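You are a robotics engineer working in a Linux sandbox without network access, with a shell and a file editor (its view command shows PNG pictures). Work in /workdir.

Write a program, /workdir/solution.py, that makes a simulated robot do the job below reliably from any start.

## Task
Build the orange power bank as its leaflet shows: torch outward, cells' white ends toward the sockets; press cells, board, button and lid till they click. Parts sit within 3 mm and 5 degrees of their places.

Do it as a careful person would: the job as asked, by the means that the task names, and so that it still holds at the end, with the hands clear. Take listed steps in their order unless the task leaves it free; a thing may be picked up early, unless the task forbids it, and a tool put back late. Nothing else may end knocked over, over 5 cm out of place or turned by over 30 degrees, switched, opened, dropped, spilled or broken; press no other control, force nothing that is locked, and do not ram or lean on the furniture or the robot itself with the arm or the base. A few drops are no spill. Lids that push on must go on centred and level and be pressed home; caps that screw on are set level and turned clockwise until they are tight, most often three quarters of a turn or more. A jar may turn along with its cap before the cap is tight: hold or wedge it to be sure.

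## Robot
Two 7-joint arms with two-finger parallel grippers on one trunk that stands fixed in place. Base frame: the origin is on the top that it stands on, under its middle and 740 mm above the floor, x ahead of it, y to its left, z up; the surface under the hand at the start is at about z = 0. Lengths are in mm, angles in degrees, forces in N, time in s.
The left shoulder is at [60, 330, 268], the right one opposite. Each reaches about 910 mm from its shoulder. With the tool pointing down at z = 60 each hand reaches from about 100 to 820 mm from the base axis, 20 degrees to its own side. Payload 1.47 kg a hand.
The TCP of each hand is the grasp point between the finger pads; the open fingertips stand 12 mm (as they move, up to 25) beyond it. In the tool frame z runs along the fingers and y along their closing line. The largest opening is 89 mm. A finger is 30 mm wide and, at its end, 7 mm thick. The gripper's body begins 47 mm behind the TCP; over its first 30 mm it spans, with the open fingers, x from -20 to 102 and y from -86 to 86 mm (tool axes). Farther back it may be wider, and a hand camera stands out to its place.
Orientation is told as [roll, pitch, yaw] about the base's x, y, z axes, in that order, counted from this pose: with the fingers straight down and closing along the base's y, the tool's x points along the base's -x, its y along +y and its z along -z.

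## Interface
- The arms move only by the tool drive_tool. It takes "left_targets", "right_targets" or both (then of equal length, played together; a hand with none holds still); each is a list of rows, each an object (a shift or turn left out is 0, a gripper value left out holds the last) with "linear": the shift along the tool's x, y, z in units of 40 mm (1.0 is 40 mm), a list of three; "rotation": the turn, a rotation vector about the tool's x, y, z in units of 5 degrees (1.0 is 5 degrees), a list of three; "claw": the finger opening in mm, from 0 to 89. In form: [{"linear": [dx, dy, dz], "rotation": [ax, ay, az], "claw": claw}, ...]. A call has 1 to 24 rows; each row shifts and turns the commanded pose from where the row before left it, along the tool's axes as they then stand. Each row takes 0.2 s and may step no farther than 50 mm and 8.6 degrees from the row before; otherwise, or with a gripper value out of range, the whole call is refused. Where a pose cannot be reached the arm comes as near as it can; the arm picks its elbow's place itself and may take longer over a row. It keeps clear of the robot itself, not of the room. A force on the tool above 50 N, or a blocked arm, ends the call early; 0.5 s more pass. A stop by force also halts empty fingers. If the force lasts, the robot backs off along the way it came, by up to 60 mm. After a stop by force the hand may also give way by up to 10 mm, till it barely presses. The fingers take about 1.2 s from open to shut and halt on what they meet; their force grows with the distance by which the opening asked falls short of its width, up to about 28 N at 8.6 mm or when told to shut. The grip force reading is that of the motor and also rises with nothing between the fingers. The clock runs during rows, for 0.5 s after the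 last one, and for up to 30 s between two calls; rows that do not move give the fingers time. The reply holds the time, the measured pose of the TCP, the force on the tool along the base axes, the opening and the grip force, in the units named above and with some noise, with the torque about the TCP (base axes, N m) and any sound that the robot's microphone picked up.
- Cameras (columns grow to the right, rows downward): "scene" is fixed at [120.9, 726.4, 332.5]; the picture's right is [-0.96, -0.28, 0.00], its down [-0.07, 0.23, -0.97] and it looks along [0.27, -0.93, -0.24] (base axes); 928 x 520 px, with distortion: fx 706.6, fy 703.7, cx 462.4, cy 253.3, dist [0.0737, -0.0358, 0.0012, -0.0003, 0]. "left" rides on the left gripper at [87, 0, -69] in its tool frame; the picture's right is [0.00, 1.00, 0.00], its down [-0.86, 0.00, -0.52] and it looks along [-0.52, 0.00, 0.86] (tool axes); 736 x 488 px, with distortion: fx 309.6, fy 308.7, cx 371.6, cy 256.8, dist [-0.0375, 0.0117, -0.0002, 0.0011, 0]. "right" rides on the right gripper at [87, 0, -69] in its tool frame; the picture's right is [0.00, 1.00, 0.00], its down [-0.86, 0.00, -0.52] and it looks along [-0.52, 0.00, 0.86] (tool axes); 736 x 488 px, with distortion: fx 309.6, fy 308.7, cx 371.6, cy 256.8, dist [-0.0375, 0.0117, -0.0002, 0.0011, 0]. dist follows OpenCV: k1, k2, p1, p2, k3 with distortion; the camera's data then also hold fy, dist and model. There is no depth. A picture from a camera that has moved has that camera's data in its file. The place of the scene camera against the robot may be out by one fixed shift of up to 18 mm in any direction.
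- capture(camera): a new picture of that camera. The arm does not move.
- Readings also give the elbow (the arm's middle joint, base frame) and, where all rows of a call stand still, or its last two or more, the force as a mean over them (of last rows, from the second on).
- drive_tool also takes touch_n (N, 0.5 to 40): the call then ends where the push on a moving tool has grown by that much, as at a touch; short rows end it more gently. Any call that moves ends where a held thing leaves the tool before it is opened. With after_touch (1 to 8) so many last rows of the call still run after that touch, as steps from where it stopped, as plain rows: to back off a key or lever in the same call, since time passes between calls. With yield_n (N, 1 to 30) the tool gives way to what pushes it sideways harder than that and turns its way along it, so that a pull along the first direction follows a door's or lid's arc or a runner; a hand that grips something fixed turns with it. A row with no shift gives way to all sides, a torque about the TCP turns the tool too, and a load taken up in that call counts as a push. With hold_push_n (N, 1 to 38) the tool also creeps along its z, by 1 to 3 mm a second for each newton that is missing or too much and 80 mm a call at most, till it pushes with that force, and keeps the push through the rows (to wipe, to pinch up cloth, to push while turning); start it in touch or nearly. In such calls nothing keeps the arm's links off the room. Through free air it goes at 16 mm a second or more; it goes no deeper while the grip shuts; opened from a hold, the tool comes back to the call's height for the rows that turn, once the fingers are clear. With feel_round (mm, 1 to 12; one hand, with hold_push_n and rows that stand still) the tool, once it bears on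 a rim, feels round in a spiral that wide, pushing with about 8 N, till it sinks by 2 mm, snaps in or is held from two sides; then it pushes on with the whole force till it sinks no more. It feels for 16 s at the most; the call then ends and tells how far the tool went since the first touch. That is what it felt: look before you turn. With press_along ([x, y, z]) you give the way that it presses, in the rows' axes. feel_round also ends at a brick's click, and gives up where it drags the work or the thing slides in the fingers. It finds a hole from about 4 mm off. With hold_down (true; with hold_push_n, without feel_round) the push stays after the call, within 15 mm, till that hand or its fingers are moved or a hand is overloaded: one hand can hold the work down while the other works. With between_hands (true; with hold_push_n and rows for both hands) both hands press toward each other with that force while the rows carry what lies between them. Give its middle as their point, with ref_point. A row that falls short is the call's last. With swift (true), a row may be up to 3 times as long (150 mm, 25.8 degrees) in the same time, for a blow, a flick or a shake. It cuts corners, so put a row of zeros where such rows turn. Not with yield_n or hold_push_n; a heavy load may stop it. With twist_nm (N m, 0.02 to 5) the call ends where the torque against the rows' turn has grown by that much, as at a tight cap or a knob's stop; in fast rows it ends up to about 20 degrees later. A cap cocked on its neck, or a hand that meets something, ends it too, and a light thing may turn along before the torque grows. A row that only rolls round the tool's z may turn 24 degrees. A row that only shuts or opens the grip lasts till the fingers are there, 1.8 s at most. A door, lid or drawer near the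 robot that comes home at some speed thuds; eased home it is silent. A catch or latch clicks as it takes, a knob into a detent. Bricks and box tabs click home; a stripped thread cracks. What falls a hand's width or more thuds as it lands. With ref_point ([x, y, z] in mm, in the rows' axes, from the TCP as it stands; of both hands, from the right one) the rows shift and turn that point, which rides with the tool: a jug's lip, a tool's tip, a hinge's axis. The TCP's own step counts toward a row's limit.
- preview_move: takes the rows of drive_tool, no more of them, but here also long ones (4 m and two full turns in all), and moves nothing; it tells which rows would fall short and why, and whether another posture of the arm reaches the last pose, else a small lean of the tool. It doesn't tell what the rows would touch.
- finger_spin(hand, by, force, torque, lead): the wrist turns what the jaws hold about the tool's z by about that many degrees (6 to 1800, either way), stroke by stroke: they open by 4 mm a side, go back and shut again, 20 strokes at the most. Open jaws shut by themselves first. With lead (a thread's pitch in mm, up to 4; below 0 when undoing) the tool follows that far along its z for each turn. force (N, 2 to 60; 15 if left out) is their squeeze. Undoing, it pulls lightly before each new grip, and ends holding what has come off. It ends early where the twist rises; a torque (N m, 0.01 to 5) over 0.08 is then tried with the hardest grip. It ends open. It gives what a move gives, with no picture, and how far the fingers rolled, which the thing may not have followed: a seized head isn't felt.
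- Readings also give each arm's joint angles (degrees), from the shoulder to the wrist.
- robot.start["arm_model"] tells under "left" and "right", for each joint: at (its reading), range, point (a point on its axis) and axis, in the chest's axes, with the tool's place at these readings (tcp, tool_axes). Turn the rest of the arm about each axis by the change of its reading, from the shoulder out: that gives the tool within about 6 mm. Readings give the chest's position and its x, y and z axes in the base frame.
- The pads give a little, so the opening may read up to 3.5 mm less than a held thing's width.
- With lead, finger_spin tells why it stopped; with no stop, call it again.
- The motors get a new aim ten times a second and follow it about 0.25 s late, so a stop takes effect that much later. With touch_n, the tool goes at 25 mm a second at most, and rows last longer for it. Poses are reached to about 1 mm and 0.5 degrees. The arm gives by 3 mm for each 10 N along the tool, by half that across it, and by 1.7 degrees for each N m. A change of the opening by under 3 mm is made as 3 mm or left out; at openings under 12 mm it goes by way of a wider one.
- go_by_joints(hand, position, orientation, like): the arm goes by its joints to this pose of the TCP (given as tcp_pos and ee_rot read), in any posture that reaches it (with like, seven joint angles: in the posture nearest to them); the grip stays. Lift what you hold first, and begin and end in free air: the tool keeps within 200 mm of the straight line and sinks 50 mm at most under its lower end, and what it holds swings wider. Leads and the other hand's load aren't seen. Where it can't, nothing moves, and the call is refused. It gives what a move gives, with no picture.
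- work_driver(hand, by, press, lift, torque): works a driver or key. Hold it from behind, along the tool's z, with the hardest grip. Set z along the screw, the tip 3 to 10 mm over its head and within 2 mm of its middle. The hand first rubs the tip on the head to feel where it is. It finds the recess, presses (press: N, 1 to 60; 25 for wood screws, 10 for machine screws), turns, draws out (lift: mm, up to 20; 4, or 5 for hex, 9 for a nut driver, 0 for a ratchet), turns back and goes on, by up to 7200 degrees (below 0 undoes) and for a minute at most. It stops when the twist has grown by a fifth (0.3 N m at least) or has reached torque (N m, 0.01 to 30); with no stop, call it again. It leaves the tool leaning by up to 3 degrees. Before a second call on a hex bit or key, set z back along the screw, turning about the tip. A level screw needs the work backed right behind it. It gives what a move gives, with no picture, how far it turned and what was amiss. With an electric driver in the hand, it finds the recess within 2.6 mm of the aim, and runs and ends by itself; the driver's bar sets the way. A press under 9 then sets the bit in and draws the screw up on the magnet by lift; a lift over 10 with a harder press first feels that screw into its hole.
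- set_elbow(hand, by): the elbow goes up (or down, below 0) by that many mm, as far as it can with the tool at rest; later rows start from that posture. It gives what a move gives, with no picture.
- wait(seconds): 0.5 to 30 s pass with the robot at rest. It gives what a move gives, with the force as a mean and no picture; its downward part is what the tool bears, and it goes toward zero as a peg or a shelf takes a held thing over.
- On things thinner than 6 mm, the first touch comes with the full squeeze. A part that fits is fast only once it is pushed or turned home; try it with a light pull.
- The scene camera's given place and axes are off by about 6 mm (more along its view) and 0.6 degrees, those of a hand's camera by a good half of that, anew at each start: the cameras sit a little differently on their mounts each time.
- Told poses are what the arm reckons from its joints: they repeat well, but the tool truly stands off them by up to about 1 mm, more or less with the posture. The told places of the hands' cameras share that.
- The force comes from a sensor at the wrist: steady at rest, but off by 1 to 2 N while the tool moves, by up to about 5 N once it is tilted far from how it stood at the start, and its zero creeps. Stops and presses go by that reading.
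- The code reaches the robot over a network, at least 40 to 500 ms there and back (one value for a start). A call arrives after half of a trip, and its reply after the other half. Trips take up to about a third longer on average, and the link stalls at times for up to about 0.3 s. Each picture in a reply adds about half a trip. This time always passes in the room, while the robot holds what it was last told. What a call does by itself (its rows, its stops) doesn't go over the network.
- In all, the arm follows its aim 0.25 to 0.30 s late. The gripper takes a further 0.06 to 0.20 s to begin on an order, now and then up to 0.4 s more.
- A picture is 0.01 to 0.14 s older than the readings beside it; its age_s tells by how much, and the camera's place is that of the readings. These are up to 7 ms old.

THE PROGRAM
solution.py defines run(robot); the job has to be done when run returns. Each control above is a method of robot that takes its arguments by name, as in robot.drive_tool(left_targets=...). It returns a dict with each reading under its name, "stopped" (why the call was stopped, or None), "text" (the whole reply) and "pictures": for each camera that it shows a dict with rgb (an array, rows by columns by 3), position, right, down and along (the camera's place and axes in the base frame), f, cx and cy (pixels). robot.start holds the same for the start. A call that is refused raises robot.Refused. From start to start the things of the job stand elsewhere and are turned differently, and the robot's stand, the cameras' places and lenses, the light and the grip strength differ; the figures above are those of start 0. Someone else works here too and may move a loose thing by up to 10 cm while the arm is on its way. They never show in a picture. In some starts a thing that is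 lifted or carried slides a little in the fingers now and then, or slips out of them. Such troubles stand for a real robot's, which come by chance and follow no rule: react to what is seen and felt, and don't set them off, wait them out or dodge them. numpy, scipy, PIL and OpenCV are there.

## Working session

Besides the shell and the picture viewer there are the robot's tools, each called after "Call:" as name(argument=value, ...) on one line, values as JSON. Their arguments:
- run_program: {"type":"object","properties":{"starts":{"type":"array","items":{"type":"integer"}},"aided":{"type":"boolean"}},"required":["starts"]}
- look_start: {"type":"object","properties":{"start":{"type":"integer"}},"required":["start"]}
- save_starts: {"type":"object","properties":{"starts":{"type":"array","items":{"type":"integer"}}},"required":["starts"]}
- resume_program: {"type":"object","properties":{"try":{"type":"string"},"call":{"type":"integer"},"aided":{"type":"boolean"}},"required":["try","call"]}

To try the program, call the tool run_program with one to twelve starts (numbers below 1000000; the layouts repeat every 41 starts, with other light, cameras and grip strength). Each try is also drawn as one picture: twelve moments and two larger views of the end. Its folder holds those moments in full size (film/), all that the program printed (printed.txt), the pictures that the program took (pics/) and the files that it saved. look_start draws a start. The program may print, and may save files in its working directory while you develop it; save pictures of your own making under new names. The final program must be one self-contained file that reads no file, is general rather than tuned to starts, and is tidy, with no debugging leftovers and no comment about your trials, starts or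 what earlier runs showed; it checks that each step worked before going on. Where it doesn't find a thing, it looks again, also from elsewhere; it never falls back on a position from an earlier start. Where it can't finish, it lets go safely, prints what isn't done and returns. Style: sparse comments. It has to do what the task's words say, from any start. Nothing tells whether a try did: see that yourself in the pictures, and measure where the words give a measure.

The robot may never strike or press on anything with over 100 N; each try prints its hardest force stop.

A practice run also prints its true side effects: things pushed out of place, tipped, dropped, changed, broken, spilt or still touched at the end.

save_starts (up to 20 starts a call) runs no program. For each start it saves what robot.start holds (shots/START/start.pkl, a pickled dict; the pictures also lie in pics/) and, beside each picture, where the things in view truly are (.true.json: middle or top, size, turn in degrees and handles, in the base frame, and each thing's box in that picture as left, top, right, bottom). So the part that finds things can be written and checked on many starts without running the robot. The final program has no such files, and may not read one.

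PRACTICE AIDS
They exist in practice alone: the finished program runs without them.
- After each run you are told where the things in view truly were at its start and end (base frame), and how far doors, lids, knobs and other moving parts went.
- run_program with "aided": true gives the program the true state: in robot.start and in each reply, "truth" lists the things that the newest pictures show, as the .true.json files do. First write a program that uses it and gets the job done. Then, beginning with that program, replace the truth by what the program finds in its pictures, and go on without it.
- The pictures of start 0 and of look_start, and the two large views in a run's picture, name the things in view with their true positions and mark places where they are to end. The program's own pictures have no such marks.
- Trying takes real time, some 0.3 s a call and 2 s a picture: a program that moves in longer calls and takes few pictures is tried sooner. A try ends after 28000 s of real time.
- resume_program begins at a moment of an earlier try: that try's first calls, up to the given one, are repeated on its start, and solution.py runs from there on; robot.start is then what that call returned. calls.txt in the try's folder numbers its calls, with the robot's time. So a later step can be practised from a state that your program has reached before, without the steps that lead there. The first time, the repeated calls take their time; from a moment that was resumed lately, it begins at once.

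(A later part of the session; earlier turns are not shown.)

```bash
cd /workdir && cat src/e_find.py
```

```text
# ---------------------------------------------------------------- finding

def level_grid(z, x, y, step):
    return np.stack(np.meshgrid(np.arange(*x, step), np.arange(*y, step), [z], indexing="ij"), -1)[:, :, 0]


def beneath(thing, points, margin):
    """Whether points lie straight over or under a thing, grown by the margin."""
    points = apply(inv(thing.pose), np.asarray(points) * [1, 1, 0] - 20 * UP)
    return thing.shape.hides(1e5 * thing.pose[2, :3], points, margin)


def contrast(a, b):
    return ramp(norm(a - b) / (np.minimum(a, b).mean(-1) + 40), 0.12, 0.3)


def on_plane(shot, z, x, y, step):
    """Points of a level grid and the colours seen there."""
    points = level_grid(z, x, y, step)
    seen = shot.shows(points.reshape(-1, 3)).reshape(points.shape[:2])
    return points, shot.colours(shot.pixels(points)) * seen[..., None]


def mat_corner(shots):
    """The far right corner of the work mat."""
    mat = 0
    for shot in shots:
        points, colours = on_plane(shot, 0, (100, 640), (-1000, 100), 3)
        mat = np.maximum(mat, likeness(colours, "mat"))
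    labels, _ = ndimage.label(ndimage.binary_opening(mat > 0.5, iterations=2))
    found = points[(labels > 0) & (np.bincount(labels.ravel())[labels] > 600)]
    if not len(found):
        raise Trouble("the work mat is not to be seen")
    return np.percentile(found[:, 0], 99.5), np.percentile(found[:, 1], 0.3)


PATCHES = {
    "shell": [("orange", (-84, 84, 12), (-17, 17, 3), 7)],
    "lid": [("orange", (-84, 40, 8), (-17, 17, 3), 15), ("black", (60.5, 65.5, 2), (-2.5, 2.5, 2), 15)],
    "torch plate": [("white", (0, 0, 1), (-16, 16, 4), z) for z in (14, 18)],
    "contact plate": [("blue", (0, 0, 1), (-16, 16, 4), z) for z in (14, 18)],
    "socket plate": [("black", (0, 0, 1), (-16, 16, 4), z) for z in (14, 18)],
    "cell": [("green", (-27, 16, 6), (-4, 4, 2), 3), ("white", (25, 29, 2), (-4, 4, 2), 3)],
    "board": [("red", (-13, -3, 2), (-16, -7, 2), 1.5), ("red", (-3, -3, 1), (-16, 16, 4), 1.5), ("grey", (4, 11, 2), (-9, 9, 2), 8)],
    "button": [("yellow", (-3, 3, 2), (-3, 3, 2), z) for z in (4, 11)],
    "pad": [("grey", (-26, 26, 4), (-14, 14, 3), 3)],
    "cell rest": [("white", (-22, 22, 3), (-65, 65, 5), 4)],
    "pad rest": [("grey", (-28, 28, 4), (-45, 45, 6), 8)],
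}


class Pattern:
    """What a thing, with others on it, shows from above: painted spots, and spots astride its outline."""

    def __init__(self, things):
        self.spots, self.paints = np.zeros((0, 3)), np.zeros(0, str)
        for thing in things:
            bare = ~beneath(thing, self.spots, 1.0)
            rows = [(paint, (x, y, z)) for paint, xs, ys, z in PATCHES[thing.kind] for x in np.linspace(*xs) for y in np.linspace(*ys)]
            self.spots = np.vstack([self.spots[bare], apply(thing.pose, [p for _, p in rows])])
            self.paints = np.r_[self.paints[bare], [paint for paint, _ in rows]]
        counts = np.array([np.sum(self.paints == paint) for paint in self.paints])
        self.weights = counts ** -0.6 / np.sum(counts ** -0.6)
        self.paint = PATCHES[things[0].kind][0][0]
        corners = apply(things[0].pose, things[0].shape.corners)
        low, high = corners.min(0), corners.max(0)
        self.half, middle = (high - low)[:2] / 2, (high + low)[:2] / 2
        ways = [(u, s) for s in SIDES for u in (-0.7, -0.25, 0.25, 0.7)]
        ways = np.array(ways + [way[::-1] for way in ways])
        outward = np.where(np.abs(ways) == 1, ways, 0)
        edge = middle + ways * self.half
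        self.top = np.median(self.spots[self.paints == self.paint, 2])
        self.rim = np.vstack([np.c_[edge + outward * out, np.full(len(edge), z)]
                              for out, z in ((-np.minimum(3, self.half), self.top), (4, high[2]), (4, low[2]))])

    def painted(self, colours):
        """How well each spot's colour goes with its paint."""
        out = np.zeros(colours.shape[:-1])
        for paint in set(self.paints):
            out[..., self.paints == paint] = likeness(colours[..., self.paints == paint, :], paint)
        return out

    def match(self, shots, pose):
        points = apply(pose, self.spots)
        weights = np.array([self.weights * shot.shows(points) for shot in shots])
        painted = self.painted(np.array([shot.colours(shot.pixels(points)[None])[0] for shot in shots]))
        return (weights * painted).sum() / (weights.sum() + 0.03)


class Chart:
    """Pictures from well above the table, searched for the things of the job."""

    def __init__(self, shots, room):
        self.shots, self.room = shots, room
        self.x, self.y = (30, room.front + 25), (room.mat_right - 70, room.mat_right + 700)
        self.open, self.grounds = [], []
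        for shot in shots:
            self.open.append(ndimage.binary_erosion(on_plane(shot, 10, self.x, self.y, 5)[1].any(2), iterations=2, border_value=1))
            small = cv2.resize(shot.rgb.astype(np.uint8), None, fx=0.25, fy=0.25, interpolation=cv2.INTER_AREA)
            self.grounds.append(cv2.resize(cv2.medianBlur(small, 41), tuple(shot.size.tolist())).astype(np.float32))

    def views(self, points):
        """For each picture: the points' colours, the ground's colours there, and how much they count."""
        i, j = (np.clip(np.rint((points[..., k] - span[0]) / 5), 0, self.open[0].shape[k] - 1).astype(int) for k, span in enumerate((self.x, self.y)))
        for shot, clear, ground in zip(self.shots, self.open, self.grounds):
            uv = shot.pixels(points).astype(np.float32)
            yield shot.colours(uv), sample(ground, uv), clear[i, j] * (350 / norm(points - shot.camera[:3, 3])) ** 4

    def shade(self, pose):
        points = apply(pose, level_grid(0, (-18, 19), (-3, 4), 3))
        sums = np.sum([((colours.mean(-1) * weight).sum(), weight.sum()) for colours, _, weight in self.views(points)], 0)
        return sums[0] / (sums[1] + 1e-3)

    def gap(self):
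        """The middle of the largest patch of the table that no picture shows well, if there is one."""
        points = level_grid(10, (70, self.room.front), self.room.mat_right + np.array([-20, 640]), 10)
        blank = sum(weight for _, _, weight in self.views(points)) < 0.25
        for thing in FIXTURES:
            blank &= norm(points[..., :2] - thing.pose[:2, 3]) > 110
        depth = ndimage.distance_transform_edt(blank)
        return points[np.unravel_index(np.argmax(depth), depth.shape)][:2] if depth.max() > 2 else None

    def seeds(self, pattern, step):
        points = level_grid(pattern.top, self.x, self.y, step)
        votes, total = 0, 1e-3
        for colours, ground, weight in self.views(points):
            votes = votes + weight * likeness(colours, pattern.paint) * contrast(colours, ground)
            total = total + weight
        near = ndimage.binary_dilation(votes / total > 0.45, iterations=1 + int(0.5 * pattern.half.min() / step))
        return points[near]

    def scores(self, pattern, places):
        """How well a pattern goes with the pictures at each (x, y, yaw)."""
        n = len(pattern.spots)
        points = np.vstack([pattern.spots, pattern.rim]) @ np.swapaxes(turn_about(2, places[:, 2]), 1, 2) + (places * [1, 1, 0])[:, None]
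        sums = np.zeros((4, len(places)))
        for colours, _, weight in self.views(points.astype(np.float32)):
            painted = pattern.painted(colours[:, :n])
            inner, *outer = np.split(colours[:, n:], 3, 1)
            edged = np.maximum(*(contrast(inner, o) for o in outer)) * np.maximum(likeness(inner, pattern.paint), 0.5)
            w, v = weight[:, :n] * pattern.weights, np.min(np.split(weight[:, n:], 3, 1), 0) / edged.shape[1]
            sums += [(w * painted).sum(1), w.sum(1), (v * edged).sum(1), v.sum(1)]
        return sums[0] / (sums[1] + 0.03) * sums[2] / (sums[3] + 0.03)

    def candidates(self, pattern, count, others):
        """The best few poses for a pattern, apart from each other and from other things, with their scores."""
        step = np.clip(pattern.half.min() / 3.5, 2, 6)
        turn = min(45, np.degrees(2 * step / pattern.half.max()))
        seeds = self.seeds(pattern, step)
        for thing in others:
            seeds = seeds[~beneath(thing, seeds, 0.5 * pattern.half.min() + 2)]
        places = np.array([(x, y, yaw) for x, y, _ in seeds for yaw in np.arange(0, 360, turn)]).reshape(-1, 3)
        scores = np.concatenate([self.scores(pattern, places[i:i + 4000]) for i in range(0, len(places), 4000)] + [[]])
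        nearby = np.array(list(itertools.product((0, -1, 1, -2, 2), repeat=3))) * [step, step, turn] / 4
        found = []
        while len(found) < count and len(scores) and scores.max() > 0.25:
            tries = places[np.argmax(scores)] + nearby
            finer = self.scores(pattern, tries)
            x, y, yaw = tries[np.argmax(finer)]
            found.append((finer.max(), flat(x, y, 0, yaw)))
            inside = np.abs(apply(inv(found[-1][1]), places * [1, 1, 0])[:, :2])
            scores[(inside < pattern.half + max(0.7 * pattern.half.min(), 6)).all(1)] = 0
        return found

    def measure(self, kind, guess, cover=()):
        sigma = {"button": (3, 3, 0.1, 0.02, 0.02, 0.02), "cell": (3, 3, 0.25, 0.02, 0.02, 4)}.get(kind, (3, 3, 0.1, 0.02, 0.02, 3))
        blinds = [Thing(thing.kind, guess @ thing.pose) for thing in cover]
        return fit([(shot.among(blinds), SHAPES[kind]) for shot in self.shots], guess, sigma)

    def find(self, kind, stance, others, count=1, cover=(), turns=(0,), least=0.42):
        """Up to so many things of a kind that stand in this way; cover gives parts that stand on or by it."""
        pattern = Pattern([Thing(kind, stance)] + [Thing(thing.kind, stance @ thing.pose) for thing in cover])
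        found = []
        for score, place in self.candidates(pattern, count + 1, others) if count else ():
            pose, share = max((self.measure(kind, place @ flat(0, 0, 0, turn) @ stance, cover) for turn in turns), key=lambda f: f[1])
            self.note("find", kind, score, share, pose)
            if score > least and share > least:
                found.append((score + share, Thing(kind, pose)))
        return [thing for _, thing in sorted(found, key=lambda f: -f[0])[:count]]

    def confirm(self, kind, guess):
        """The thing, if it is about there."""
        pose, share = self.measure(kind, guess)
        score = self.scores(Pattern([Thing(kind, flat(0, 0, pose[2, 3]))]), np.array([[*pose[:2, 3], yaw_of(pose)]]))[0]
        self.note("confirm", kind, score, share, pose)
        return [Thing(kind, pose)] if score > 0.3 and share > 0.35 else []


def take_stock(chart, fitted, wanted, rests):
    """The shell and the loose parts among those wanted. Brings the rests, kept by their kind, up to date."""
    shells = chart.find("shell", flat(0, 0), FIXTURES, cover=fitted, turns=(0, 180), least=0.6)
    loose = chart.find("lid", flat(0, 0), FIXTURES + shells, wanted["lid"], least=0.5)

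    def taken(*kinds):
        return FIXTURES + shells + loose + [rests[kind] for kind in kinds if kind in rests]

    rests.update((thing.kind, thing) for thing in chart.find("cell rest", flat(0, 0), taken(), least=0.7))
    loose += chart.find("cell", flat(0, 0, CELL_RADIUS + 1), taken(), wanted["cell"])
    plates = [kind for kind in RACK if wanted[kind]]
    for kind in [kind for kind in ("contact plate", "socket plate") if kind in plates][:1]:
        beside = [Thing(k, inv(RACK[kind]) @ RACK[k]) for k in plates if k != kind]
        for plate in chart.find(kind, flat(0, 0, 4), taken(), cover=beside):
            turned = not beside and "plate rest" in rests and rests["plate rest"].pose[:2, 0] @ plate.pose[:2, 0] < 0
            rests["plate rest"] = Thing("plate rest", plate.pose @ flat(0, 0, 0, 180 * turned) @ inv(RACK[kind]))
    for kind in plates if "plate rest" in rests else ():
        loose += chart.confirm(kind, rests["plate rest"].pose @ RACK[kind])
    for board in chart.find("board", flat(0, 0, 13), taken("plate rest"), wanted["board"]):
        rests["board rest"] = Thing("board rest", board.pose @ flat(-0.8, 0, -13))
        loose.append(board)
    loose += chart.find("button", flat(0, 0), taken("plate rest"), wanted["button"])
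    for rest in chart.find("pad rest", flat(0, 0), taken("plate rest", "cell rest", "board rest"), min(wanted["pad"], 1), least=0.35):
        rests["pad rest"] = rest
        for pad in (rest.pose @ flat(0, 31 * s, 13) for s in SIDES):
            if chart.shade(raised(pad, 3)) < 0.89 * chart.shade(raised(rest.pose, 3)):
                loose.append(Thing("pad", chart.measure("pad", pad)[0]))
    return shells, loose
```

```bash
cd /workdir && cat src/f_job.py
```

```text
# ---------------------------------------------------------------- the job

HOVER = 42.0
SURVEYS = [(340, [(290, 320), (290, 120), (320, 520)]), (270, [(200, 480), (370, 400), (200, 250), (370, 170)])]
SQUEEZE = {"pad": 4.5}
NUDGES = [(0, 0), (0, 0), (0.5, 0), (-0.5, 0), (0, 1.2), (0, -1.2), (1, 0.5), (-1, -0.5)]
Reach = collections.namedtuple("Reach", "cost pose posture opening lift")
NO_REACH = Reach(np.inf, None, None, None, None)
Plan = collections.namedtuple("Plan", "cost hand thing grasp pick put")


def finger_room(tool, opening, things, heights=(0, 5, 10, 16)):
    """The least gap that the fingers keep to the table and to these things as they come down to a pose."""
    points = apply(tool @ FINGER_SEAT, finger_shape(round(opening)).points[::2])
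    gap = points[:, 2].min()
    points = np.vstack([points + h * UP for h in heights])
    for thing in things:
        if norm(thing.pose[:2, 3] - tool[:2, 3]) < 190:
            gap = min(gap, thing.shape.distance(apply(inv(thing.pose), points)).min())
    return gap


def level(pose):
    return flat(*pose[:3, 3], yaw_of(pose))


class Builder(Arms):
    def __init__(self, robot):
        start = robot.start
        shots = [Shot(start["pictures"][h], start[h + "_tcp_pos"], start[h + "_width"], NOMINAL_MOUNT) for h in HANDS]
        super().__init__(robot, Room(np.array(mat_corner(shots)) - [6, 0]))
        self.mount = {}
        self.hand = "left"
        self.shell = None
        self.loose, self.fitted, self.rests = [], [], {}
        self.barred = []

    def built(self):
        return [Thing(thing.kind, self.shell.pose @ thing.pose) for thing in self.fitted]

    def around(self, but=None):
        things = self.loose + list(self.rests.values()) + FIXTURES + [self.shell]
        return [thing for thing in things + (self.built() if but is not self.shell else []) if thing is not but]

    def held(self, shot):
        return [Thing(self.load.thing.kind, shot.tool @ self.load.offset)] if self.load else []

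    # ------------------------------------------------------------ looking

    def look(self, hand):
        self.read(self.robot.wait(seconds=0.5))
        picture = self.robot.capture(camera=hand)["pictures"][hand]
        shot = Shot(picture, self.pose(hand)[:3, 3], self.width(hand), self.mount.get(hand, NOMINAL_MOUNT))
        shot.blinds = [(finger_shape(round(shot.opening)), shot.tool @ FINGER_SEAT, 1.0)]
        return shot

    def calibrate(self, hand):
        """Finds how the camera sits on the hand from where it sees the fingers."""
        views = []
        for opening in (89, 50, 15):
            self.claw(hand, opening)
            shot = self.look(hand)
            shot.camera, shot.blinds = NOMINAL_MOUNT, []
            views.append((shot, finger_shape(shot.opening)))
        seat, _ = fit(views, FINGER_SEAT, [4, 3, 4, 0.4, 0.4, 0.4])
        seat, share = fit(views, seat, [1, 1, 1, 0.3, 0.3, 0.3], False)
        self.note("calibrated", hand, share, untwist(inv(FINGER_SEAT) @ seat))
        if share < 0.6:
            raise Trouble("the %s camera does not see its fingers" % hand)
        self.mount[hand] = FINGER_SEAT @ inv(seat) @ NOMINAL_MOUNT

    def view_from(self, x, y, height):
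        """Pictures (one, or none if it is out of reach) from over this point of the table."""
        options = []
        for hand in [self.load.hand] if self.load else HANDS:
            for yaw, lean in itertools.product((0, 180, 90, -90), (28, 16)):
                tool = down(0, 0, 0, yaw) @ frame(rot=turn_about(1, lean))
                camera = tool @ NOMINAL_MOUNT
                tool[:3, 3] = np.array([x, y, 0]) + camera[:3, 2] * height / camera[2, 2] - camera[:3, 3]
                cost, chain = choose_posture(self.room, hand, [tool], PARKED[other(hand)], self.bulk(hand), self.joints(hand), 4.0)
                if chain:
                    options.append((cost + 30 * (hand != self.hand) + 30 * (yaw % 180 != 0) - lean, hand, chain[0]))
        for _, hand, posture in sorted(options, key=lambda option: option[0])[:3]:
            try:
                self.go(hand, posture)
            except Barred:
                continue
            if not self.load:
                self.claw(hand, 0)
            shot = self.look(hand)
            return [shot.among(FIXTURES + self.held(shot), 2.0)]
        return []

    def survey(self):
        """Looks the table over for the shell and for the parts that are still to be fitted."""
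        self.rise(self.hand)
        shots = []
        for height, spots in SURVEYS:
            for x, y in spots:
                shots += self.view_from(x, self.room.mat_right + y, height)
            for _ in range(2):
                gap = Chart(shots, self.room).gap()
                shots += [] if gap is None else self.view_from(min(gap[0], self.room.front - 110), gap[1], height)
            if self.shell is None:
                self.room = Room(np.array(mat_corner(shots)) - [5, 0])
            wanted = collections.Counter(kind for kind, _ in STEPS[len(self.fitted) + bool(self.load and self.load.thing is not self.shell):])
            shells, self.loose = take_stock(Chart(shots, self.room), self.fitted, wanted, self.rests)
            self.shell = shells[0] if shells else self.shell
            self.note("stock", len(shots), len(shells), dict(wanted - collections.Counter(thing.kind for thing in self.loose)))
            if shells and not wanted - collections.Counter(thing.kind for thing in self.loose):
                return
        if not shells:
            raise Trouble("the shell is not to be seen")

    def side_look(self, hand, shifts):
        """A picture from beside the place where the hand hovers."""
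        home = self.aim[hand]
        ahead = unit(np.cross(home[:3, 1], -UP))
        for along, across in shifts:
            goal = frame(along * ahead + across * np.cross(-UP, ahead)) @ home
            if self.open_line(hand, goal):
                self.line(hand, goal, 25)
                shot = self.look(hand)
                self.line(hand, home, 25)
                return [shot]
        return []

    def sight(self, hand, thing):
        """Measures a loose part from the hovering hand."""
        shots = self.side_look(hand, [(-55, 0), (0, 40), (0, -40), (35, 0)]) + [self.look(hand)]
        shots = [shot.among(self.around(thing) + (self.built() if thing is self.shell else [])) for shot in shots]
        sigma = {"button": (3, 3, 1.5, 0.02, 0.02, 0.02), "cell": (3, 3, 2, 0.02, 1, 3)}.get(thing.kind, (3, 3, 1.5, 0.02, 0.02, 3))
        pose, share = fit([(shot, thing.shape) for shot in shots], thing.pose, sigma)
        self.note("sight", thing.kind, thing.pose, pose, share)
        if thing.kind in ("cell", "board", "lid"):
            pattern = Pattern([Thing(thing.kind, np.eye(4))])
            self.note("way", thing.kind, pattern.match(shots, pose), pattern.match(shots, pose @ flat(0, 0, 0, 180)))
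            if share > 0.5 and pattern.match(shots, pose @ flat(0, 0, 0, 180)) > pattern.match(shots, pose) + 0.1:
                thing.pose = level(pose) @ flat(0, 0, 0, 180)
                raise Barred("the %s lies the other way round" % thing.kind)
        if share < 0.5:
            raise Missing("the %s is not where it was" % thing.kind)
        thing.pose = pose

    def sight_shell(self, shots, doubt, cover=()):
        views = [(shot.among(self.built() + self.held(shot) + list(cover), 1.0), self.shell.shape) for shot in shots]
        pose, share = fit(views, self.shell.pose, [doubt, doubt, 0.8, 0.1, 0.1, doubt / 2])
        self.note("shell", "", self.shell.pose, pose, share)
        if share < 0.6:
            raise Missing("the shell is not where it was")
        self.shell.pose = level(pose)

    def sight_load(self, shot):
        """Measures how the part sits between the fingers."""
        load = self.load
        guess = shot.tool @ load.offset
        closing = np.abs(load.offset[1, :3])
        sigma = np.r_[1.5 * (1.02 - closing), 2 * (0.02 + closing)]
        pose, share = fit([(shot, load.thing.shape)], guess, sigma)
        self.note("load", load.thing.kind, guess, pose, share)
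        if load.thing.kind == "pad" and share < 0.5:
            self.load = None
            raise Slipped("the pad is not between the fingers")

    # ------------------------------------------------------------ planning

    def is_barred(self, hand, tool):
        return any(h == hand and norm(untwist(inv(T) @ tool)) < 6 for h, T in self.barred)

    def posture(self, hand, tool, opening, near):
        if self.is_barred(hand, tool):
            return np.inf, None
        cost, chain = choose_posture(self.room, hand, [raised(tool, HOVER), tool], PARKED[other(hand)], finger_balls(opening), near, 4.0)
        return cost, chain and chain[0]

    def reach_part(self, hand, thing, grasp):
        best, things = NO_REACH, self.around(thing)
        for twin, price in twins_of(thing.kind):
            pose = thing.pose @ twin
            tool = pose @ grasp.pose
            gap, opening = max((min(finger_room(tool, w, things), 3) + w / 100, w)
                               for w in (max(grasp.width + slack, 14) for slack in (12, 6)))
            if price < best.cost and gap > 1.2:
                cost, posture = self.posture(hand, tool, opening, self.joints(hand))
                cost += price + 8 * max(0, 3 - gap)
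                if cost < best.cost:
                    best = Reach(cost, pose, posture, opening, 0)
        return best

    def reach_place(self, hand, places, thing, hold, width, near):
        """The easiest of some (pose, price) places for a part held with the tool at this pose in its frame."""
        best, opening, things = NO_REACH, max(width + 4.5, 12), self.around(thing)
        for pose, price in places:
            tool = pose @ hold
            lifts = np.arange(0, 13.5 if thing.kind == "cell" else 2.5, 0.5)
            lift = next((h for h in lifts if finger_room(raised(tool, h), opening, things, (0, 3)) > 0.3), np.inf)
            if price + 3 * lift < best.cost:
                cost, posture = self.posture(hand, tool, opening, near)
                if cost + price + 3 * lift < best.cost:
                    best = Reach(cost + price + 3 * lift, pose, posture, opening, lift)
        return best

    def seats(self, kind, seat):
        return [(self.shell.pose @ seat @ twin, price) for twin, price in twins_of(kind)[:1 if kind == "button" else None]]

    def plan(self, things, places, direct=True):
        best = Plan(np.inf, *[None] * 5)
        for grasp in sorted(grasps_of(things[0].kind), key=lambda g: g.price):
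            for hand, thing in itertools.product(HANDS, things):
                apart = self.shell.shape.distance(apply(inv(self.shell.pose) @ thing.pose, thing.shape.corners)).min()
                price = grasp.price + 15 * (hand != self.hand) + np.clip(apart, 0, 30)
                if price < best.cost and (grasp.direct or not direct):
                    pick = self.reach_part(hand, thing, grasp)
                    if price + pick.cost < best.cost:
                        put = self.reach_place(hand, places, thing, grasp.pose, grasp.width, pick.posture)
                        if price + pick.cost + put.cost < best.cost:
                            best = Plan(price + pick.cost + put.cost, hand, thing, grasp, pick, put)
        return best

    def is_free(self, thing, pose, gap):
        outline = apply(pose, thing.shape.points[::3])
        return (outline[:, 0].max() < self.room.front and outline[:, 1].min() > self.room.mat_right
                and all(t.shape.distance(apply(inv(t.pose), outline)).min() > gap for t in self.around(thing)))

    def free_spots(self, thing):
        """Places on the table, nearest to the shell first, where a part would lie well apart from all else."""
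        grid = level_grid(0, (200, self.room.front - 90), self.room.mat_right + np.array([100, 540]), 25).reshape(-1, 3)
        for x, y, _ in grid[np.argsort(norm(grid - self.shell.pose[:3, 3]))]:
            poses = [flat(x, y, RESTING.get(thing.kind, 0), yaw_of(self.shell.pose) + a) for a in (0, 180, 90, 270)]
            poses = [(T, 0) for T in poses if self.is_free(thing, T, 24)]
            if poses:
                yield poses

    def is_handy(self, pose, limit=100):
        """Whether every seat can be reached with an upright hand if the shell stands like this."""
        for kind, seat in sorted(STEPS[len(self.fitted):], key=lambda step: -abs(step[1][0, 3])):
            tools = [(hand, pose @ seat @ twin @ grasp.pose, grasp.width + 5) for hand in HANDS for grasp in grasps_of(kind)
                     for twin, price in twins_of(kind)[:2 if kind == "pad" else 1] if grasp.direct and grasp.price == 0]
            if not any(self.posture(hand, tool, opening, None)[0] < limit for hand, tool, opening in tools):
                return False
        return True

    # ------------------------------------------------------------ handling

    def go(self, hand, posture):
        self.travel(other(hand), PARKED[other(hand)])
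        self.hand = hand
        self.travel(hand, posture)
        if hand not in self.mount:
            self.calibrate(hand)

    def hover(self, hand, posture, tool):
        try:
            self.go(hand, posture)
            if not self.open_line(hand, tool):
                raise Barred("the %s hand cannot come down there" % hand)
        except Barred:
            self.barred.append((hand, tool))
            raise

    def take(self, plan):
        hand, thing, grasp = plan.hand, plan.thing, plan.grasp
        thing.pose = plan.pick.pose
        if hand in self.mount:
            self.claw(hand, plan.pick.opening)
        self.hover(hand, plan.pick.posture, thing.pose @ grasp.pose)
        self.claw(hand, plan.pick.opening)
        self.sight(hand, thing)
        goal = thing.pose @ grasp.pose
        self.line(hand, raised(goal, 22))
        if self.line(hand, goal, 4, rest=1, touch_n=5):
            self.line(hand, raised(goal, HOVER))
            raise Missing("the fingers met something on their way to the %s" % thing.kind)
        offset = inv(self.pose(hand)) @ thing.pose
        offset[1, 3], offset[:3, :3] = inv(grasp.pose)[1, 3], grasp.pose[:3, :3].T
        for _ in range(3):
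            if not self.drive(hand, [{"claw": max(grasp.width - SQUEEZE.get(thing.kind, 9), 0)}, {}, {}]):
                break
        self.note("shut", thing.kind, goal, self.pose(hand), (self.width(hand), self.state[hand + "_grasp_force"]))
        if abs(self.width(hand) - grasp.width + 0.7) > min(2.5, 0.5 * grasp.width) and thing.kind != "pad":
            self.claw(hand, plan.pick.opening)
            self.line(hand, raised(goal, HOVER))
            raise Missing("the fingers did not close on the %s" % thing.kind)
        self.loose = [t for t in self.loose if t is not thing]
        self.load = Load(hand, thing, grasp, offset, self.width(hand))
        self.line(hand, raised(self.aim[hand], 18), 4)
        self.line(hand, raised(self.aim[hand], HOVER - 18))

    def release(self, opening):
        hand, self.load = self.load.hand, None
        for _ in range(2):
            if not self.drive(hand, [{"claw": float(opening)}, {}, {}]):
                break
        self.line(hand, raised(self.aim[hand], 14), 4)
        self.line(hand, raised(self.aim[hand], HOVER - 14))

    def set_down(self, put):
        load = self.load
        goal = put.pose @ inv(load.offset)
        self.hover(load.hand, put.posture, goal)
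        self.line(load.hand, raised(goal, 16))
        self.line(load.hand, raised(goal, -3), 2, touch_n=4)
        load.thing.pose = put.pose
        if load.thing is not self.shell:
            self.loose.append(load.thing)
        self.release(max(load.grasp.width + 8, 14))

    def relay(self, things):
        """Brings one of these parts to a spot where it is easier to take."""
        for places in itertools.islice(self.free_spots(things[0]), 0, 30, 3):
            plan = self.plan(things, places, direct=False)
            self.note("plan", "relay", plan)
            if plan.hand:
                self.take(plan)
                return self.set_down(plan.put)
        raise Trouble("the %s is out of reach" % things[0].kind)

    def shift_shell(self):
        """Moves the shell, as little as will do, to where all its seats can be reached."""
        moves = itertools.product(range(-140, 141, 20), range(-140, 141, 20), range(-90, 91, 15))
        for dx, dy, turn in sorted(moves, key=lambda move: np.hypot(*move[:2]) + 1.5 * abs(move[2]))[1:]:
            pose = frame((dx, dy, 0)) @ self.shell.pose @ flat(0, 0, 0, turn)
            if self.is_free(self.shell, pose, 13) and self.is_handy(pose, 45):
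                plan = self.plan([self.shell], [(pose, 0)])
                self.note("plan", "shell %d %d %d" % (dx, dy, turn), plan)
                if plan.hand:
                    self.take(plan)
                    return self.set_down(plan.put)
        raise Trouble("the shell is out of reach")

    def fetch(self, kind, seat):
        for _ in range(3):
            things = [thing for thing in self.loose if thing.kind == kind]
            if not things:
                raise Missing("no %s is to be seen" % kind)
            plan = self.plan(things, self.seats(kind, seat))
            self.note("plan", kind, plan)
            if plan.hand:
                return self.take(plan)
            if kind in SLOTS or not self.is_handy(self.shell.pose):
                self.shift_shell()
            else:
                self.relay(things)
        raise Trouble("the %s cannot be brought to its place" % kind)

    def line_up(self, hand, goal, leeway):
        """Comes down to a pose, and again if the joints' friction leaves the tool beside it."""
        for _ in range(4):
            if self.line(hand, goal, 3, rest=1, touch_n=4):
                return False
            if (np.abs(self.stray(hand, goal)) < leeway).all():
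                break
            self.line(hand, raised(goal, 4), 4)
        return True

    def insert(self, kind, seat):
        load = self.load
        hand = load.hand
        put = self.reach_place(hand, self.seats(kind, seat), load.thing, inv(load.offset), load.grasp.width, self.joints(hand))
        if put.posture is None:
            raise Trouble("the %s cannot be put in as it is held" % kind)
        seat = inv(self.shell.pose) @ put.pose
        self.hover(hand, put.posture, raised(put.pose @ inv(load.offset), put.lift))
        shots = self.side_look(hand, [(0, 50), (0, -50), (-60, 0)]) if kind == "lid" else []
        shot = self.look(hand)
        self.sight_load(shot)
        self.sight_shell(shots + [shot], 3)
        entry = max(put.lift, ENTRY.get(kind, RIM - FLOOR)) + 2.5
        for nudge in NUDGES:
            if kind != "lid":
                self.line(hand, raised(self.shell.pose @ seat @ inv(load.offset), 24 if kind == "cell" else 17), 8)
                self.sight_shell([self.look(hand)], 1)
            goal = self.shell.pose @ seat @ flat(*nudge) @ inv(load.offset)
            if self.line_up(hand, raised(goal, entry), (0.7, 0.3) if kind in SLOTS else (0.55, 0.55)):
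                self.line(hand, raised(goal, put.lift or -1.5 * (kind != "pad")), 1.2, touch_n=5)
            self.note("down", kind, goal, self.pose(hand), put.lift)
            if self.pose(hand)[2, 3] < goal[2, 3] + put.lift + 1.5:
                return self.release(put.opening)
            self.line(hand, raised(goal, entry + 3), 4)
        raise Trouble("the %s does not go into its place" % kind)

    def check(self, kind, seat):
        """Looks whether the part sits in its place."""
        hand = self.hand
        self.claw(hand, 30 if kind in SLOTS else 60)
        shot = self.look(hand)
        if kind != "lid":
            self.sight_shell([shot], 1.5, [Thing(kind, self.shell.pose @ seat)])
        views = [(shot.among([self.shell] + self.built()), SHAPES[kind])]
        pose, share = fit(views, self.shell.pose @ seat, [1.5, 1.5, 0.7, 0.02 if kind in ("cell", "button") else 1, 1, 0.02 if kind == "button" else 1.5])
        self.note("check", kind, self.shell.pose @ seat, pose, share)
        self.note("paint", kind, Pattern([Thing(kind, np.eye(4))]).match([views[0][0]], pose))
        if share < 0.45:
            raise Missing("the %s is not in its place" % kind)

    def press(self, kind, seat, clicks):
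        """Presses a part with the shut fingers till it clicks."""
        hand = self.hand
        self.claw(hand, 0)
        for spot in PRESS_SPOTS[kind]:
            here = self.shell.pose @ seat @ frame(spot)
            tools = [here @ Grasp(0, 0, yaw, 0, lean).pose for lean in (0, -12, 12, -24, 24) for yaw in (0, 180)]
            goal = next((T for T in tools if norm(untwist(inv(self.aim[hand]) @ T)[3:]) < 30 and self.open_line(hand, T)), None)
            if goal is None or self.clicks > clicks:
                continue
            self.line(hand, raised(goal, 20))
            self.line(hand, raised(goal, 8))
            self.line(hand, raised(goal, -3), 1.2, touch_n=3)
            self.note("touch", kind, goal, self.pose(hand), self.force(hand))
            for _ in range(16):
                force = self.force(hand)
                if self.clicks > clicks or force[2] > 45:
                    break
                aside = ((goal - self.pose(hand))[:3, 3] + 0.15 * force) * [1, 1, 0]
                self.line(hand, frame(0.5 * aside - min(2.5, (49 - force[2]) / 3.5) * UP) @ self.aim[hand], 1.3, rest=1)
            self.note("pressed", kind, goal, self.pose(hand), (self.force(hand), self.clicks - clicks))
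            self.line(hand, raised(goal, 6), 4)
            self.line(hand, raised(goal, HOVER))
        if self.clicks == clicks:
            raise Trouble("the %s does not click" % kind)

    def step(self, kind, seat):
        for _ in range(7):
            try:
                if not self.load:
                    self.fetch(kind, seat)
                clicks = self.clicks
                self.insert(kind, seat)
                self.check(kind, seat)
                if kind in PRESS_SPOTS:
                    self.press(kind, seat, clicks)
                self.fitted.append(Thing(kind, seat))
                return
            except Barred as trouble:
                self.note("again", trouble)
            except (Missing, Slipped) as trouble:
                self.note("again", trouble)
                self.survey()
        raise Trouble("the %s is not in" % kind)

    def build(self):
        self.survey()
        if not self.is_handy(self.shell.pose):
            self.shift_shell()
        for kind, seat in STEPS:
            self.step(kind, seat)
        self.travel(self.hand, PARKED[self.hand])
```

```bash
cd /workdir && cat dev/dev.py dev/embed.py dev/s.py dev/lib.py dev/n.sh dev/sv.py dev/sv1.py dev/truth.py; ls runs | tail -30; df -h . | tail -1
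```

```text
import pickle, time, traceback
np.set_printoptions(precision=2,suppress=True,linewidth=200)
SKIP=('left_','right_','clock','chest','left joints','right joints','hardest','stops so','taken')
class Spy:
    def __init__(s,r): s.r=r; s.start=r.start; s.Refused=r.Refused; s.n=0; s.out=open('log.txt','w'); s.truth=r.start.get('truth',[])
    def __getattr__(s,n):
        f=getattr(s.r,n)
        def g(**k):
            try: o=f(**k)
            except s.Refused as e:
                s.out.write(f'REFUSED {n} {k} {e}\n'); raise
            s.n+=1
            if n=='capture': s.truth=o.get('truth',[])
            h=k.get('hand') or ('left' if 'left_targets' in k else 'right' if 'right_targets' in k else None)
            extra=[l for l in o['text'].split('\n') if not l.startswith(SKIP)]
            line=f"#{s.n} {n} {h} {({a:b for a,b in k.items() if 'targets' not in a and a not in ('hand','position','orientation','like')})}"
            if h and 'clock' in o and n!='preview_move': line+=f" t={o['clock']} p={o[h+'_tcp_pos']} r={o[h+'_ee_rot']} F={o[h+'_ft_force']} w={o[h+'_width']} g={o[h+'_grasp_force']} q={o[h+'_joint angles']}"
            if 'like' in k: line+=f" dq={np.abs(np.array(k['like'])-o[h+'_joint angles']).max():.1f}"
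            line+=f' {extra}' if extra else ''
            s.out.write(line+'\n'); s.out.flush()
            odd=[e for e in extra if not any(w in e for w in ('as much as was asked','every row is in reach','heard: snap'))]
            if odd and n!='capture': s.out.write(f'ODD #{s.n} {n} {h} {odd}\n')
            return o
        return g
NAMES={'bank shell':'shell','bank lid':'lid','torch plate':'torch plate','contact plate':'contact plate','socket plate':'socket plate','battery cell':'cell','red power board':'board','push button':'button','grey foam pad':'pad','cell rest':'cell rest','plate rest':'plate rest','board rest':'board rest','pad rest':'pad rest'}
def true_things(truth):
    out=[]
    for t in truth:
        k=[v for n,v in NAMES.items() if n in t['name']]
        if k: out.append((Thing(k[0],flat(*t['centre'][:2],t['centre'][2]+.25 if k[0]=='cell' else t['foot_top_z'][0],t['yaw'])),t['tilt']))
    return out
class Dev(Builder):
    def __init__(s,robot):
        global mat_corner
        keep=mat_corner
        if not robot.start.get('pictures') or len(robot.start['pictures'])<2:
            mat_corner=lambda shots:(511,-420); robot.start['pictures']={h:dict(rgb=np.zeros((4,4,3)),right=(1,0,0),down=(0,1,0),along=(0,0,1),f=1,cx=0,cy=0) for h in HANDS}
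        super().__init__(Spy(robot)); mat_corner=keep; s.meta={}; s.t0=time.time(); Chart.note=lambda c,*a:s.note(*a)
    def say(s,*a):
        s.robot.out.write('>> #%d '%s.robot.n+' '.join(str(x) for x in a)+'\n'); s.robot.out.flush()
    def look(s,hand):
        sh=super().look(hand); sh.n=s.robot.n
        s.meta[s.robot.n]=dict(hand=hand,tcp=s.pose(hand)[:3,3],opening=s.width(hand),mount=s.mount.get(hand),truth=s.robot.truth,
            things=[(t.kind,t.pose) for t in (s.around() if s.shell else [])],load=s.load and (s.load.thing.kind,s.load.offset),fits=[])
        return sh
    def note(s,what,kind,a=None,b=None,c=None):
        if what in('find','confirm'): s.robot.out.write('   %s %s %.2f %.2f %s\n'%(what,kind,a,b,c[:3,3])); return
        if what=='plan':
            s.say(what,kind,*((a.hand,'cost %.0f price %.0f'%(a.cost,a.grasp.price),a.thing.pose[:2,3],'lift',a.put.lift) if a.hand else ('none',))); return
        if not isinstance(a,np.ndarray): s.say(what,kind,*[np.round(x,2) if isinstance(x,float) else x for x in (a,b,c) if x is not None]); return
        tr=''
        if what in('sight','shell','load','check'):
            s.meta[max(s.meta)]['fits'].append((what,kind or 'shell',a,b))
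            T=[t for t in true_things(s.robot.truth) if t[0].kind==(kind or 'shell')]
            if T:
                t,tilt=min(T,key=lambda t:norm(t[0].pose[:3,3]-b[:3,3])); tr='| true-fit %s %.0f tilt %s'%((t.pose[:3,3]-b[:3,3]).round(1),wrap(yaw_of(t.pose)-yaw_of(b)),tilt)
        s.say(what,kind,untwist(inv(a)@b),np.round(c,2) if isinstance(c,float) else c,tr)
    def step(s,kind,seat):
        pickle.dump((s.mount,s.hand,[[(t.kind,t.pose) for t in L] for L in (s.loose,s.rests.values(),s.fitted,[s.shell])],(s.room.front,s.room.mat_right)),open('state%d.pkl'%len(s.fitted),'wb'))
        s.say('==== STEP',len(s.fitted),kind,'real %.0fs'%(time.time()-s.t0)); super().step(kind,seat)
    def restore(s,f):
        s.mount,s.hand,L,c=pickle.loads(bytes.fromhex(EMBED)); s.loose,s.rests,s.fitted,(s.shell,)=[[Thing(*t) for t in l] for l in L]; s.room=Room(c); s.rests={t.kind:t for t in s.rests}
    def finish(s):
        pickle.dump(s.meta,open('meta.pkl','wb'))
def attempt(B,state=None):
    try:
        if state:
            B.restore(state)
            for kind,seat in STEPS[len(B.fitted):]: B.step(kind,seat)
            B.travel(B.hand,PARKED[B.hand])
        else: B.build()
        print('DONE')
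    except Trouble as e: print('TROUBLE',e)
    except Exception: print(traceback.format_exc()[-900:])
    finally: B.finish()
def from_meta(B):
    m=pickle.loads(bytes.fromhex(EMBED)); h=m['hand']; B.mount[h]=m['mount']; B.hand=h
    things=[Thing(*t) for t in m['things']]; i=[t.kind for t in things].index('shell'); B.shell=things[i]
    for w,k,a,b in m['fits']:
        if w=='shell': B.shell.pose=level(b)
    B.fitted=[Thing(*s) for s in STEPS[:len(things)-i-1]]; B.loose=[t for t in things[:i] if 'rest' not in t.kind and t.kind not in('mast','arm base')]; B.rests={t.kind:t for t in things[:i] if 'rest' in t.kind}
    if m['load']:
        k,off=m['load']; B.load=Load(h,Thing(k,B.pose(h)@off),min(grasps_of(k),key=lambda g:norm(untwist(g.pose@off))),off,B.width(h))
    return h
def extra(B): return [l for l in B.state['text'].split('\n') if not l.startswith(SKIP)]
# embed.py run meta N | embed.py run state K  -> prints EMBED line, and the call to resume from
import sys,glob,pickle,re
d='/workdir/runs/'+sys.argv[1]
if sys.argv[2]=='meta': b=pickle.dumps(pickle.load(open(d+'/meta.pkl','rb'))[int(sys.argv[3])]); n=int(sys.argv[3])
else:
    b=open(d+'/state%s.pkl'%sys.argv[3],'rb').read(); n=int(re.search(r'>> #(\d+) ==== STEP %s '%sys.argv[3],open(d+'/log.txt').read())[1])
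open('/workdir/solution.py','a').write("EMBED='%s'\n"%b.hex())
calls=open(d+'/calls.txt').read().strip().split('\n'); mine=[l for l in open(d+'/log.txt') if l.startswith('#')]
print(d.split('/')[-1],'calls',len(calls),calls[-1],'mine',len(mine),'->',n+int(calls[-1].split()[0])-len(mine))
# usage: s.py run scale crop|- n n n
exec(open('/workdir/dev/lib.py').read())
import os
if os.path.exists('pics/t.png'): os.remove('pics/t.png')
S=shots_of(sys.argv[1]); sc=float(sys.argv[2]); crop=(0,0,736,488) if sys.argv[3]=='-' else tuple(map(int,sys.argv[3].split(','))); ims=[]
for a in sys.argv[4:]:
    raw=a.endswith('r'); n=max(k for k in S if k<=int(a.rstrip('r'))); sh=shot_from(*S[n])
    items=[] if raw else [(SHAPES[k],b) for w,k,_,b in sh.m['fits']]
    x0,y0,x1,y1=crop; im=cv2.resize((255*(sh.rgb[y0:y1,x0:x1]/255)**.8).astype('u1'),None,fx=sc,fy=sc,interpolation=cv2.INTER_CUBIC)
    for k,(shape,pose) in enumerate(items):
        for u in visible_edges(sh,shape,pose)[1]: cv2.circle(im,tuple((((u-[x0,y0]+.5)*sc-.5)*16).astype(int).tolist()),10,[(0,255,0),(255,0,255),(255,255,0)][k%3],-1,cv2.LINE_AA,4)
    cv2.putText(im,str(n),(4,16),0,.55,(255,255,0),2); ims.append(im)
save('pics/t.png',montage(ims))
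import pickle,glob,json,sys,time
for f in ('a_kin','c_see','d_parts'): exec(open(f'/workdir/src/{f}.py').read())
np.set_printoptions(precision=2,suppress=True,linewidth=200)
def load(f,mount=None):
    p=pickle.load(open(f,'rb')); s=p['state']
    h=min(HANDS,key=lambda h:norm(np.array(s[h+'_tcp_pos'])-p['position']))
    sh=Shot(p,s[h+'_tcp_pos'],s[h+'_width'],NOMINAL_MOUNT if mount is None else mount); sh.hand=h; sh.name=f; sh.state=s
    return sh
def ortho(shot,T,x,y,z,res):
    a,b=np.meshgrid(np.arange(x[0],x[1],res)+res/2,np.arange(y[1],y[0],-res)-res/2)
    uv=shot.pixels(apply(T,np.stack([a,b,a*0+z],-1))).astype('f4')
    return np.clip(cv2.remap(shot.rgb,uv,None,cv2.INTER_CUBIC),0,255).astype('u1')
def save(f,im): cv2.imwrite(f,np.ascontiguousarray(im[...,::-1]))
def grid(im,x,y,res,step=10):
    im=np.ascontiguousarray(im)
    for v in np.arange(np.ceil(x[0]/step)*step,x[1],step):
        c=int((v-x[0])/res); cv2.line(im,(c,0),(c,8),(255,255,0)); cv2.putText(im,'%d'%v,(c-8,22),0,.4,(255,255,0))
        for w in np.arange(np.ceil(y[0]/step)*step,y[1],step): cv2.circle(im,(c,int((y[1]-w)/res)),1,(255,255,0),-1)
    for w in np.arange(np.ceil(y[0]/step)*step,y[1],step):
        r=int((y[1]-w)/res); cv2.line(im,(0,r),(8,r),(255,255,0)); cv2.putText(im,'%d'%w,(10,r+4),0,.4,(255,255,0))
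    return im
def overlay(shot,items,sc=3,crop=None,gam=1.0):
    pts=[]
    for shape,pose in items:
        i,uv,n,rim=visible_edges(shot,shape,pose); pts.append(uv)
    al=np.vstack(pts)
    if crop is None: crop=np.r_[np.maximum(al.min(0)-15,0),np.minimum(al.max(0)+15,shot.size)].astype(int)
    x0,y0,x1,y1=crop
    im=cv2.resize((255*(shot.rgb[y0:y1,x0:x1]/255)**gam).astype('u1'),None,fx=sc,fy=sc,interpolation=cv2.INTER_CUBIC)
    for k,uv in enumerate(pts):
        for u in uv: cv2.circle(im,tuple((((u-[x0,y0]+.5)*sc-.5)*16).astype(int).tolist()),14,[(0,255,0),(255,0,255),(255,255,0),(0,255,255)][k%4],-1,cv2.LINE_AA,4)
    return im
def montage(ims,W=1560):
    rows=[];cur=[]
    for im in ims:
        if cur and sum(i.shape[1] for i in cur)+im.shape[1]>W: rows.append(cur);cur=[]
        cur.append(im)
    rows.append(cur); R=[]
    for r in rows:
        h=max(i.shape[0] for i in r); R.append(np.hstack([cv2.copyMakeBorder(i,0,h-i.shape[0],0,2,0) for i in r]))
    w=max(r.shape[1] for r in R)
    return np.vstack([cv2.copyMakeBorder(r,0,2,0,w-r.shape[1],0) for r in R])
def runof(r): return sorted(glob.glob('/workdir/runs/%03d_*'%int(r)))[0]
def shots_of(r):
    d=runof(r); meta=pickle.load(open(d+'/meta.pkl','rb')); files=sorted(glob.glob(d+'/pics/*.png'),key=lambda f:int(f.split('/')[-1].split('_')[0]))[-len(meta):]
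    return {n:(f,m) for f,(n,m) in zip(files,sorted(meta.items()))}
def shot_from(f,m):
    p=json.load(open(f[:-4]+'.json')); p['rgb']=cv2.imread(f)[...,::-1]
    sh=Shot(p,m['tcp'],m['opening'],NOMINAL_MOUNT if m['mount'] is None else m['mount']); sh.blinds=[(finger_shape(round(sh.opening)),sh.tool@FINGER_SEAT,1.0)]; sh.m=m; sh.hand=m['hand']
    return sh
def runof(r): return sorted(glob.glob('/workdir/runs/%03d_*'%int(r)))[0] if str(r).isdigit() else '/workdir/runs/'+r
# n.sh run_start [from] [to]  : notes, short
grep -E '^(>>|ODD|REF)' /workdir/runs/$1/log.txt | awk -v a=${2:-0} -v b=${3:-99999} '{n=substr($2,2)+0; if ($1=="REFUSED" || (n>=a && n<=b)) print}' | sed -E 's/^>> //; s/ +/ /g; s/\[ /[/g; s/true-fit/T/; s/ tilt 0$//; s/-0\. /0 /g; s/0\. /0 /g; s/np.float64//g; s/array//g' | cut -c1-${W:-150}
exec(open('/workdir/dev/lib.py').read())
src=open('/workdir/dev/dev.py').read(); exec(src[src.index('NAMES='):src.index('class Dev')])
def shots_in(d):
    meta=pickle.load(open(d+'/meta.pkl','rb')); files=sorted(glob.glob(d+'/pics/*.png'),key=lambda f:int(f.split('/')[-1].split('_')[0]))[-len(meta):]
    return {n:(f,m) for f,(n,m) in zip(files,sorted(meta.items()))}
def surveys():
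    for d in sorted(glob.glob('/workdir/runs/02[56]_*'),key=lambda d:int(d.split('start')[-1])):
        S=shots_in(d); shots=[shot_from(f,m) for f,m in S.values() if m['opening']<5]; T=[]
        for f,m in S.values():
            for t,_ in true_things(m['truth']):
                if not any(t.kind==u.kind and norm(t.pose[:2,3]-u.pose[:2,3])<12 for u in T): T.append(t)
        yield int(d.split('start')[-1]),shots,Room(S[max(S)][1]['room']),T
exec(open('/workdir/dev/sv.py').read()); exec(open('/workdir/src/e_find.py').read())
sel=list(map(int,sys.argv[1:]))
for s,shots,room,T in surveys():
    if sel and s not in sel: continue
    t0=time.time(); C=Chart([x.among(FIXTURES) for x in shots],room); o=[]
    def err(k,P):
        t=min([t for t in T if t.kind==k],key=lambda t:norm(t.pose[:2,3]-P[:2,3]),default=None)
        if t is None: return 99,0,0
        return norm(t.pose[:2,3]-P[:2,3]),t.pose[2,3]-P[2,3],wrap(yaw_of(t.pose)-yaw_of(P),{'button':.01,'cell rest':180,'pad rest':180,'pad':180}.get(k,360))
    def note(w,k,sc,share,P):
        if w=='confirm' or k=='contact plate': o.append(k[:3]+' %.2f/%.2f'%(sc,share))
    C.note=note; rests={}
    sh,loose=take_stock(C,[],collections.Counter(k for k,_ in STEPS),rests)
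    bad=['%s[%.0f,%.0f,%.0f]'%(t.kind,*e) for t in sh+loose+list(rests.values()) for e in [err(t.kind,t.pose)] if e[0]>2.8 or abs(e[1])>2.8 or abs(e[2])>2.5]
    print(s,'%.0fs'%(time.time()-t0),len(sh),len(loose),len(rests),C.gap(),*o,bad)
import json,pickle
def truth(s):
    th={}
    for c in ['scene','left','right']:
        for t in json.load(open(f'/workdir/shots/{s}/pics/000_{c}.true.json'))['things']: th[(t['name'],tuple(t['centre']))]=t
    return list(th.values())
def startof(s): return pickle.load(open(f'/workdir/shots/{s}/start.pkl','rb'))
CORNER={s:(505,-420) for s in range(20)}
CORNER.update({1:(505,-470),3:(455,-670),5:(505,-720),8:(505,-520),9:(455,-420),16:(505,-620),17:(505,-620)})
019_start4
020_start4
021_start4
022_start4
023_start4
024_start4
025_start0
025_start1
025_start10
025_start2
025_start3
025_start5
025_start6
025_start7
025_start8
025_start9
026_start45
026_start52
026_start53
026_start54
026_start55
026_start56
026_start57
026_start58
026_start59
026_start60
027_start0
027_start13
027_start2
027_start5
/dev/vda        252G  2.5G   79G   4% /
```

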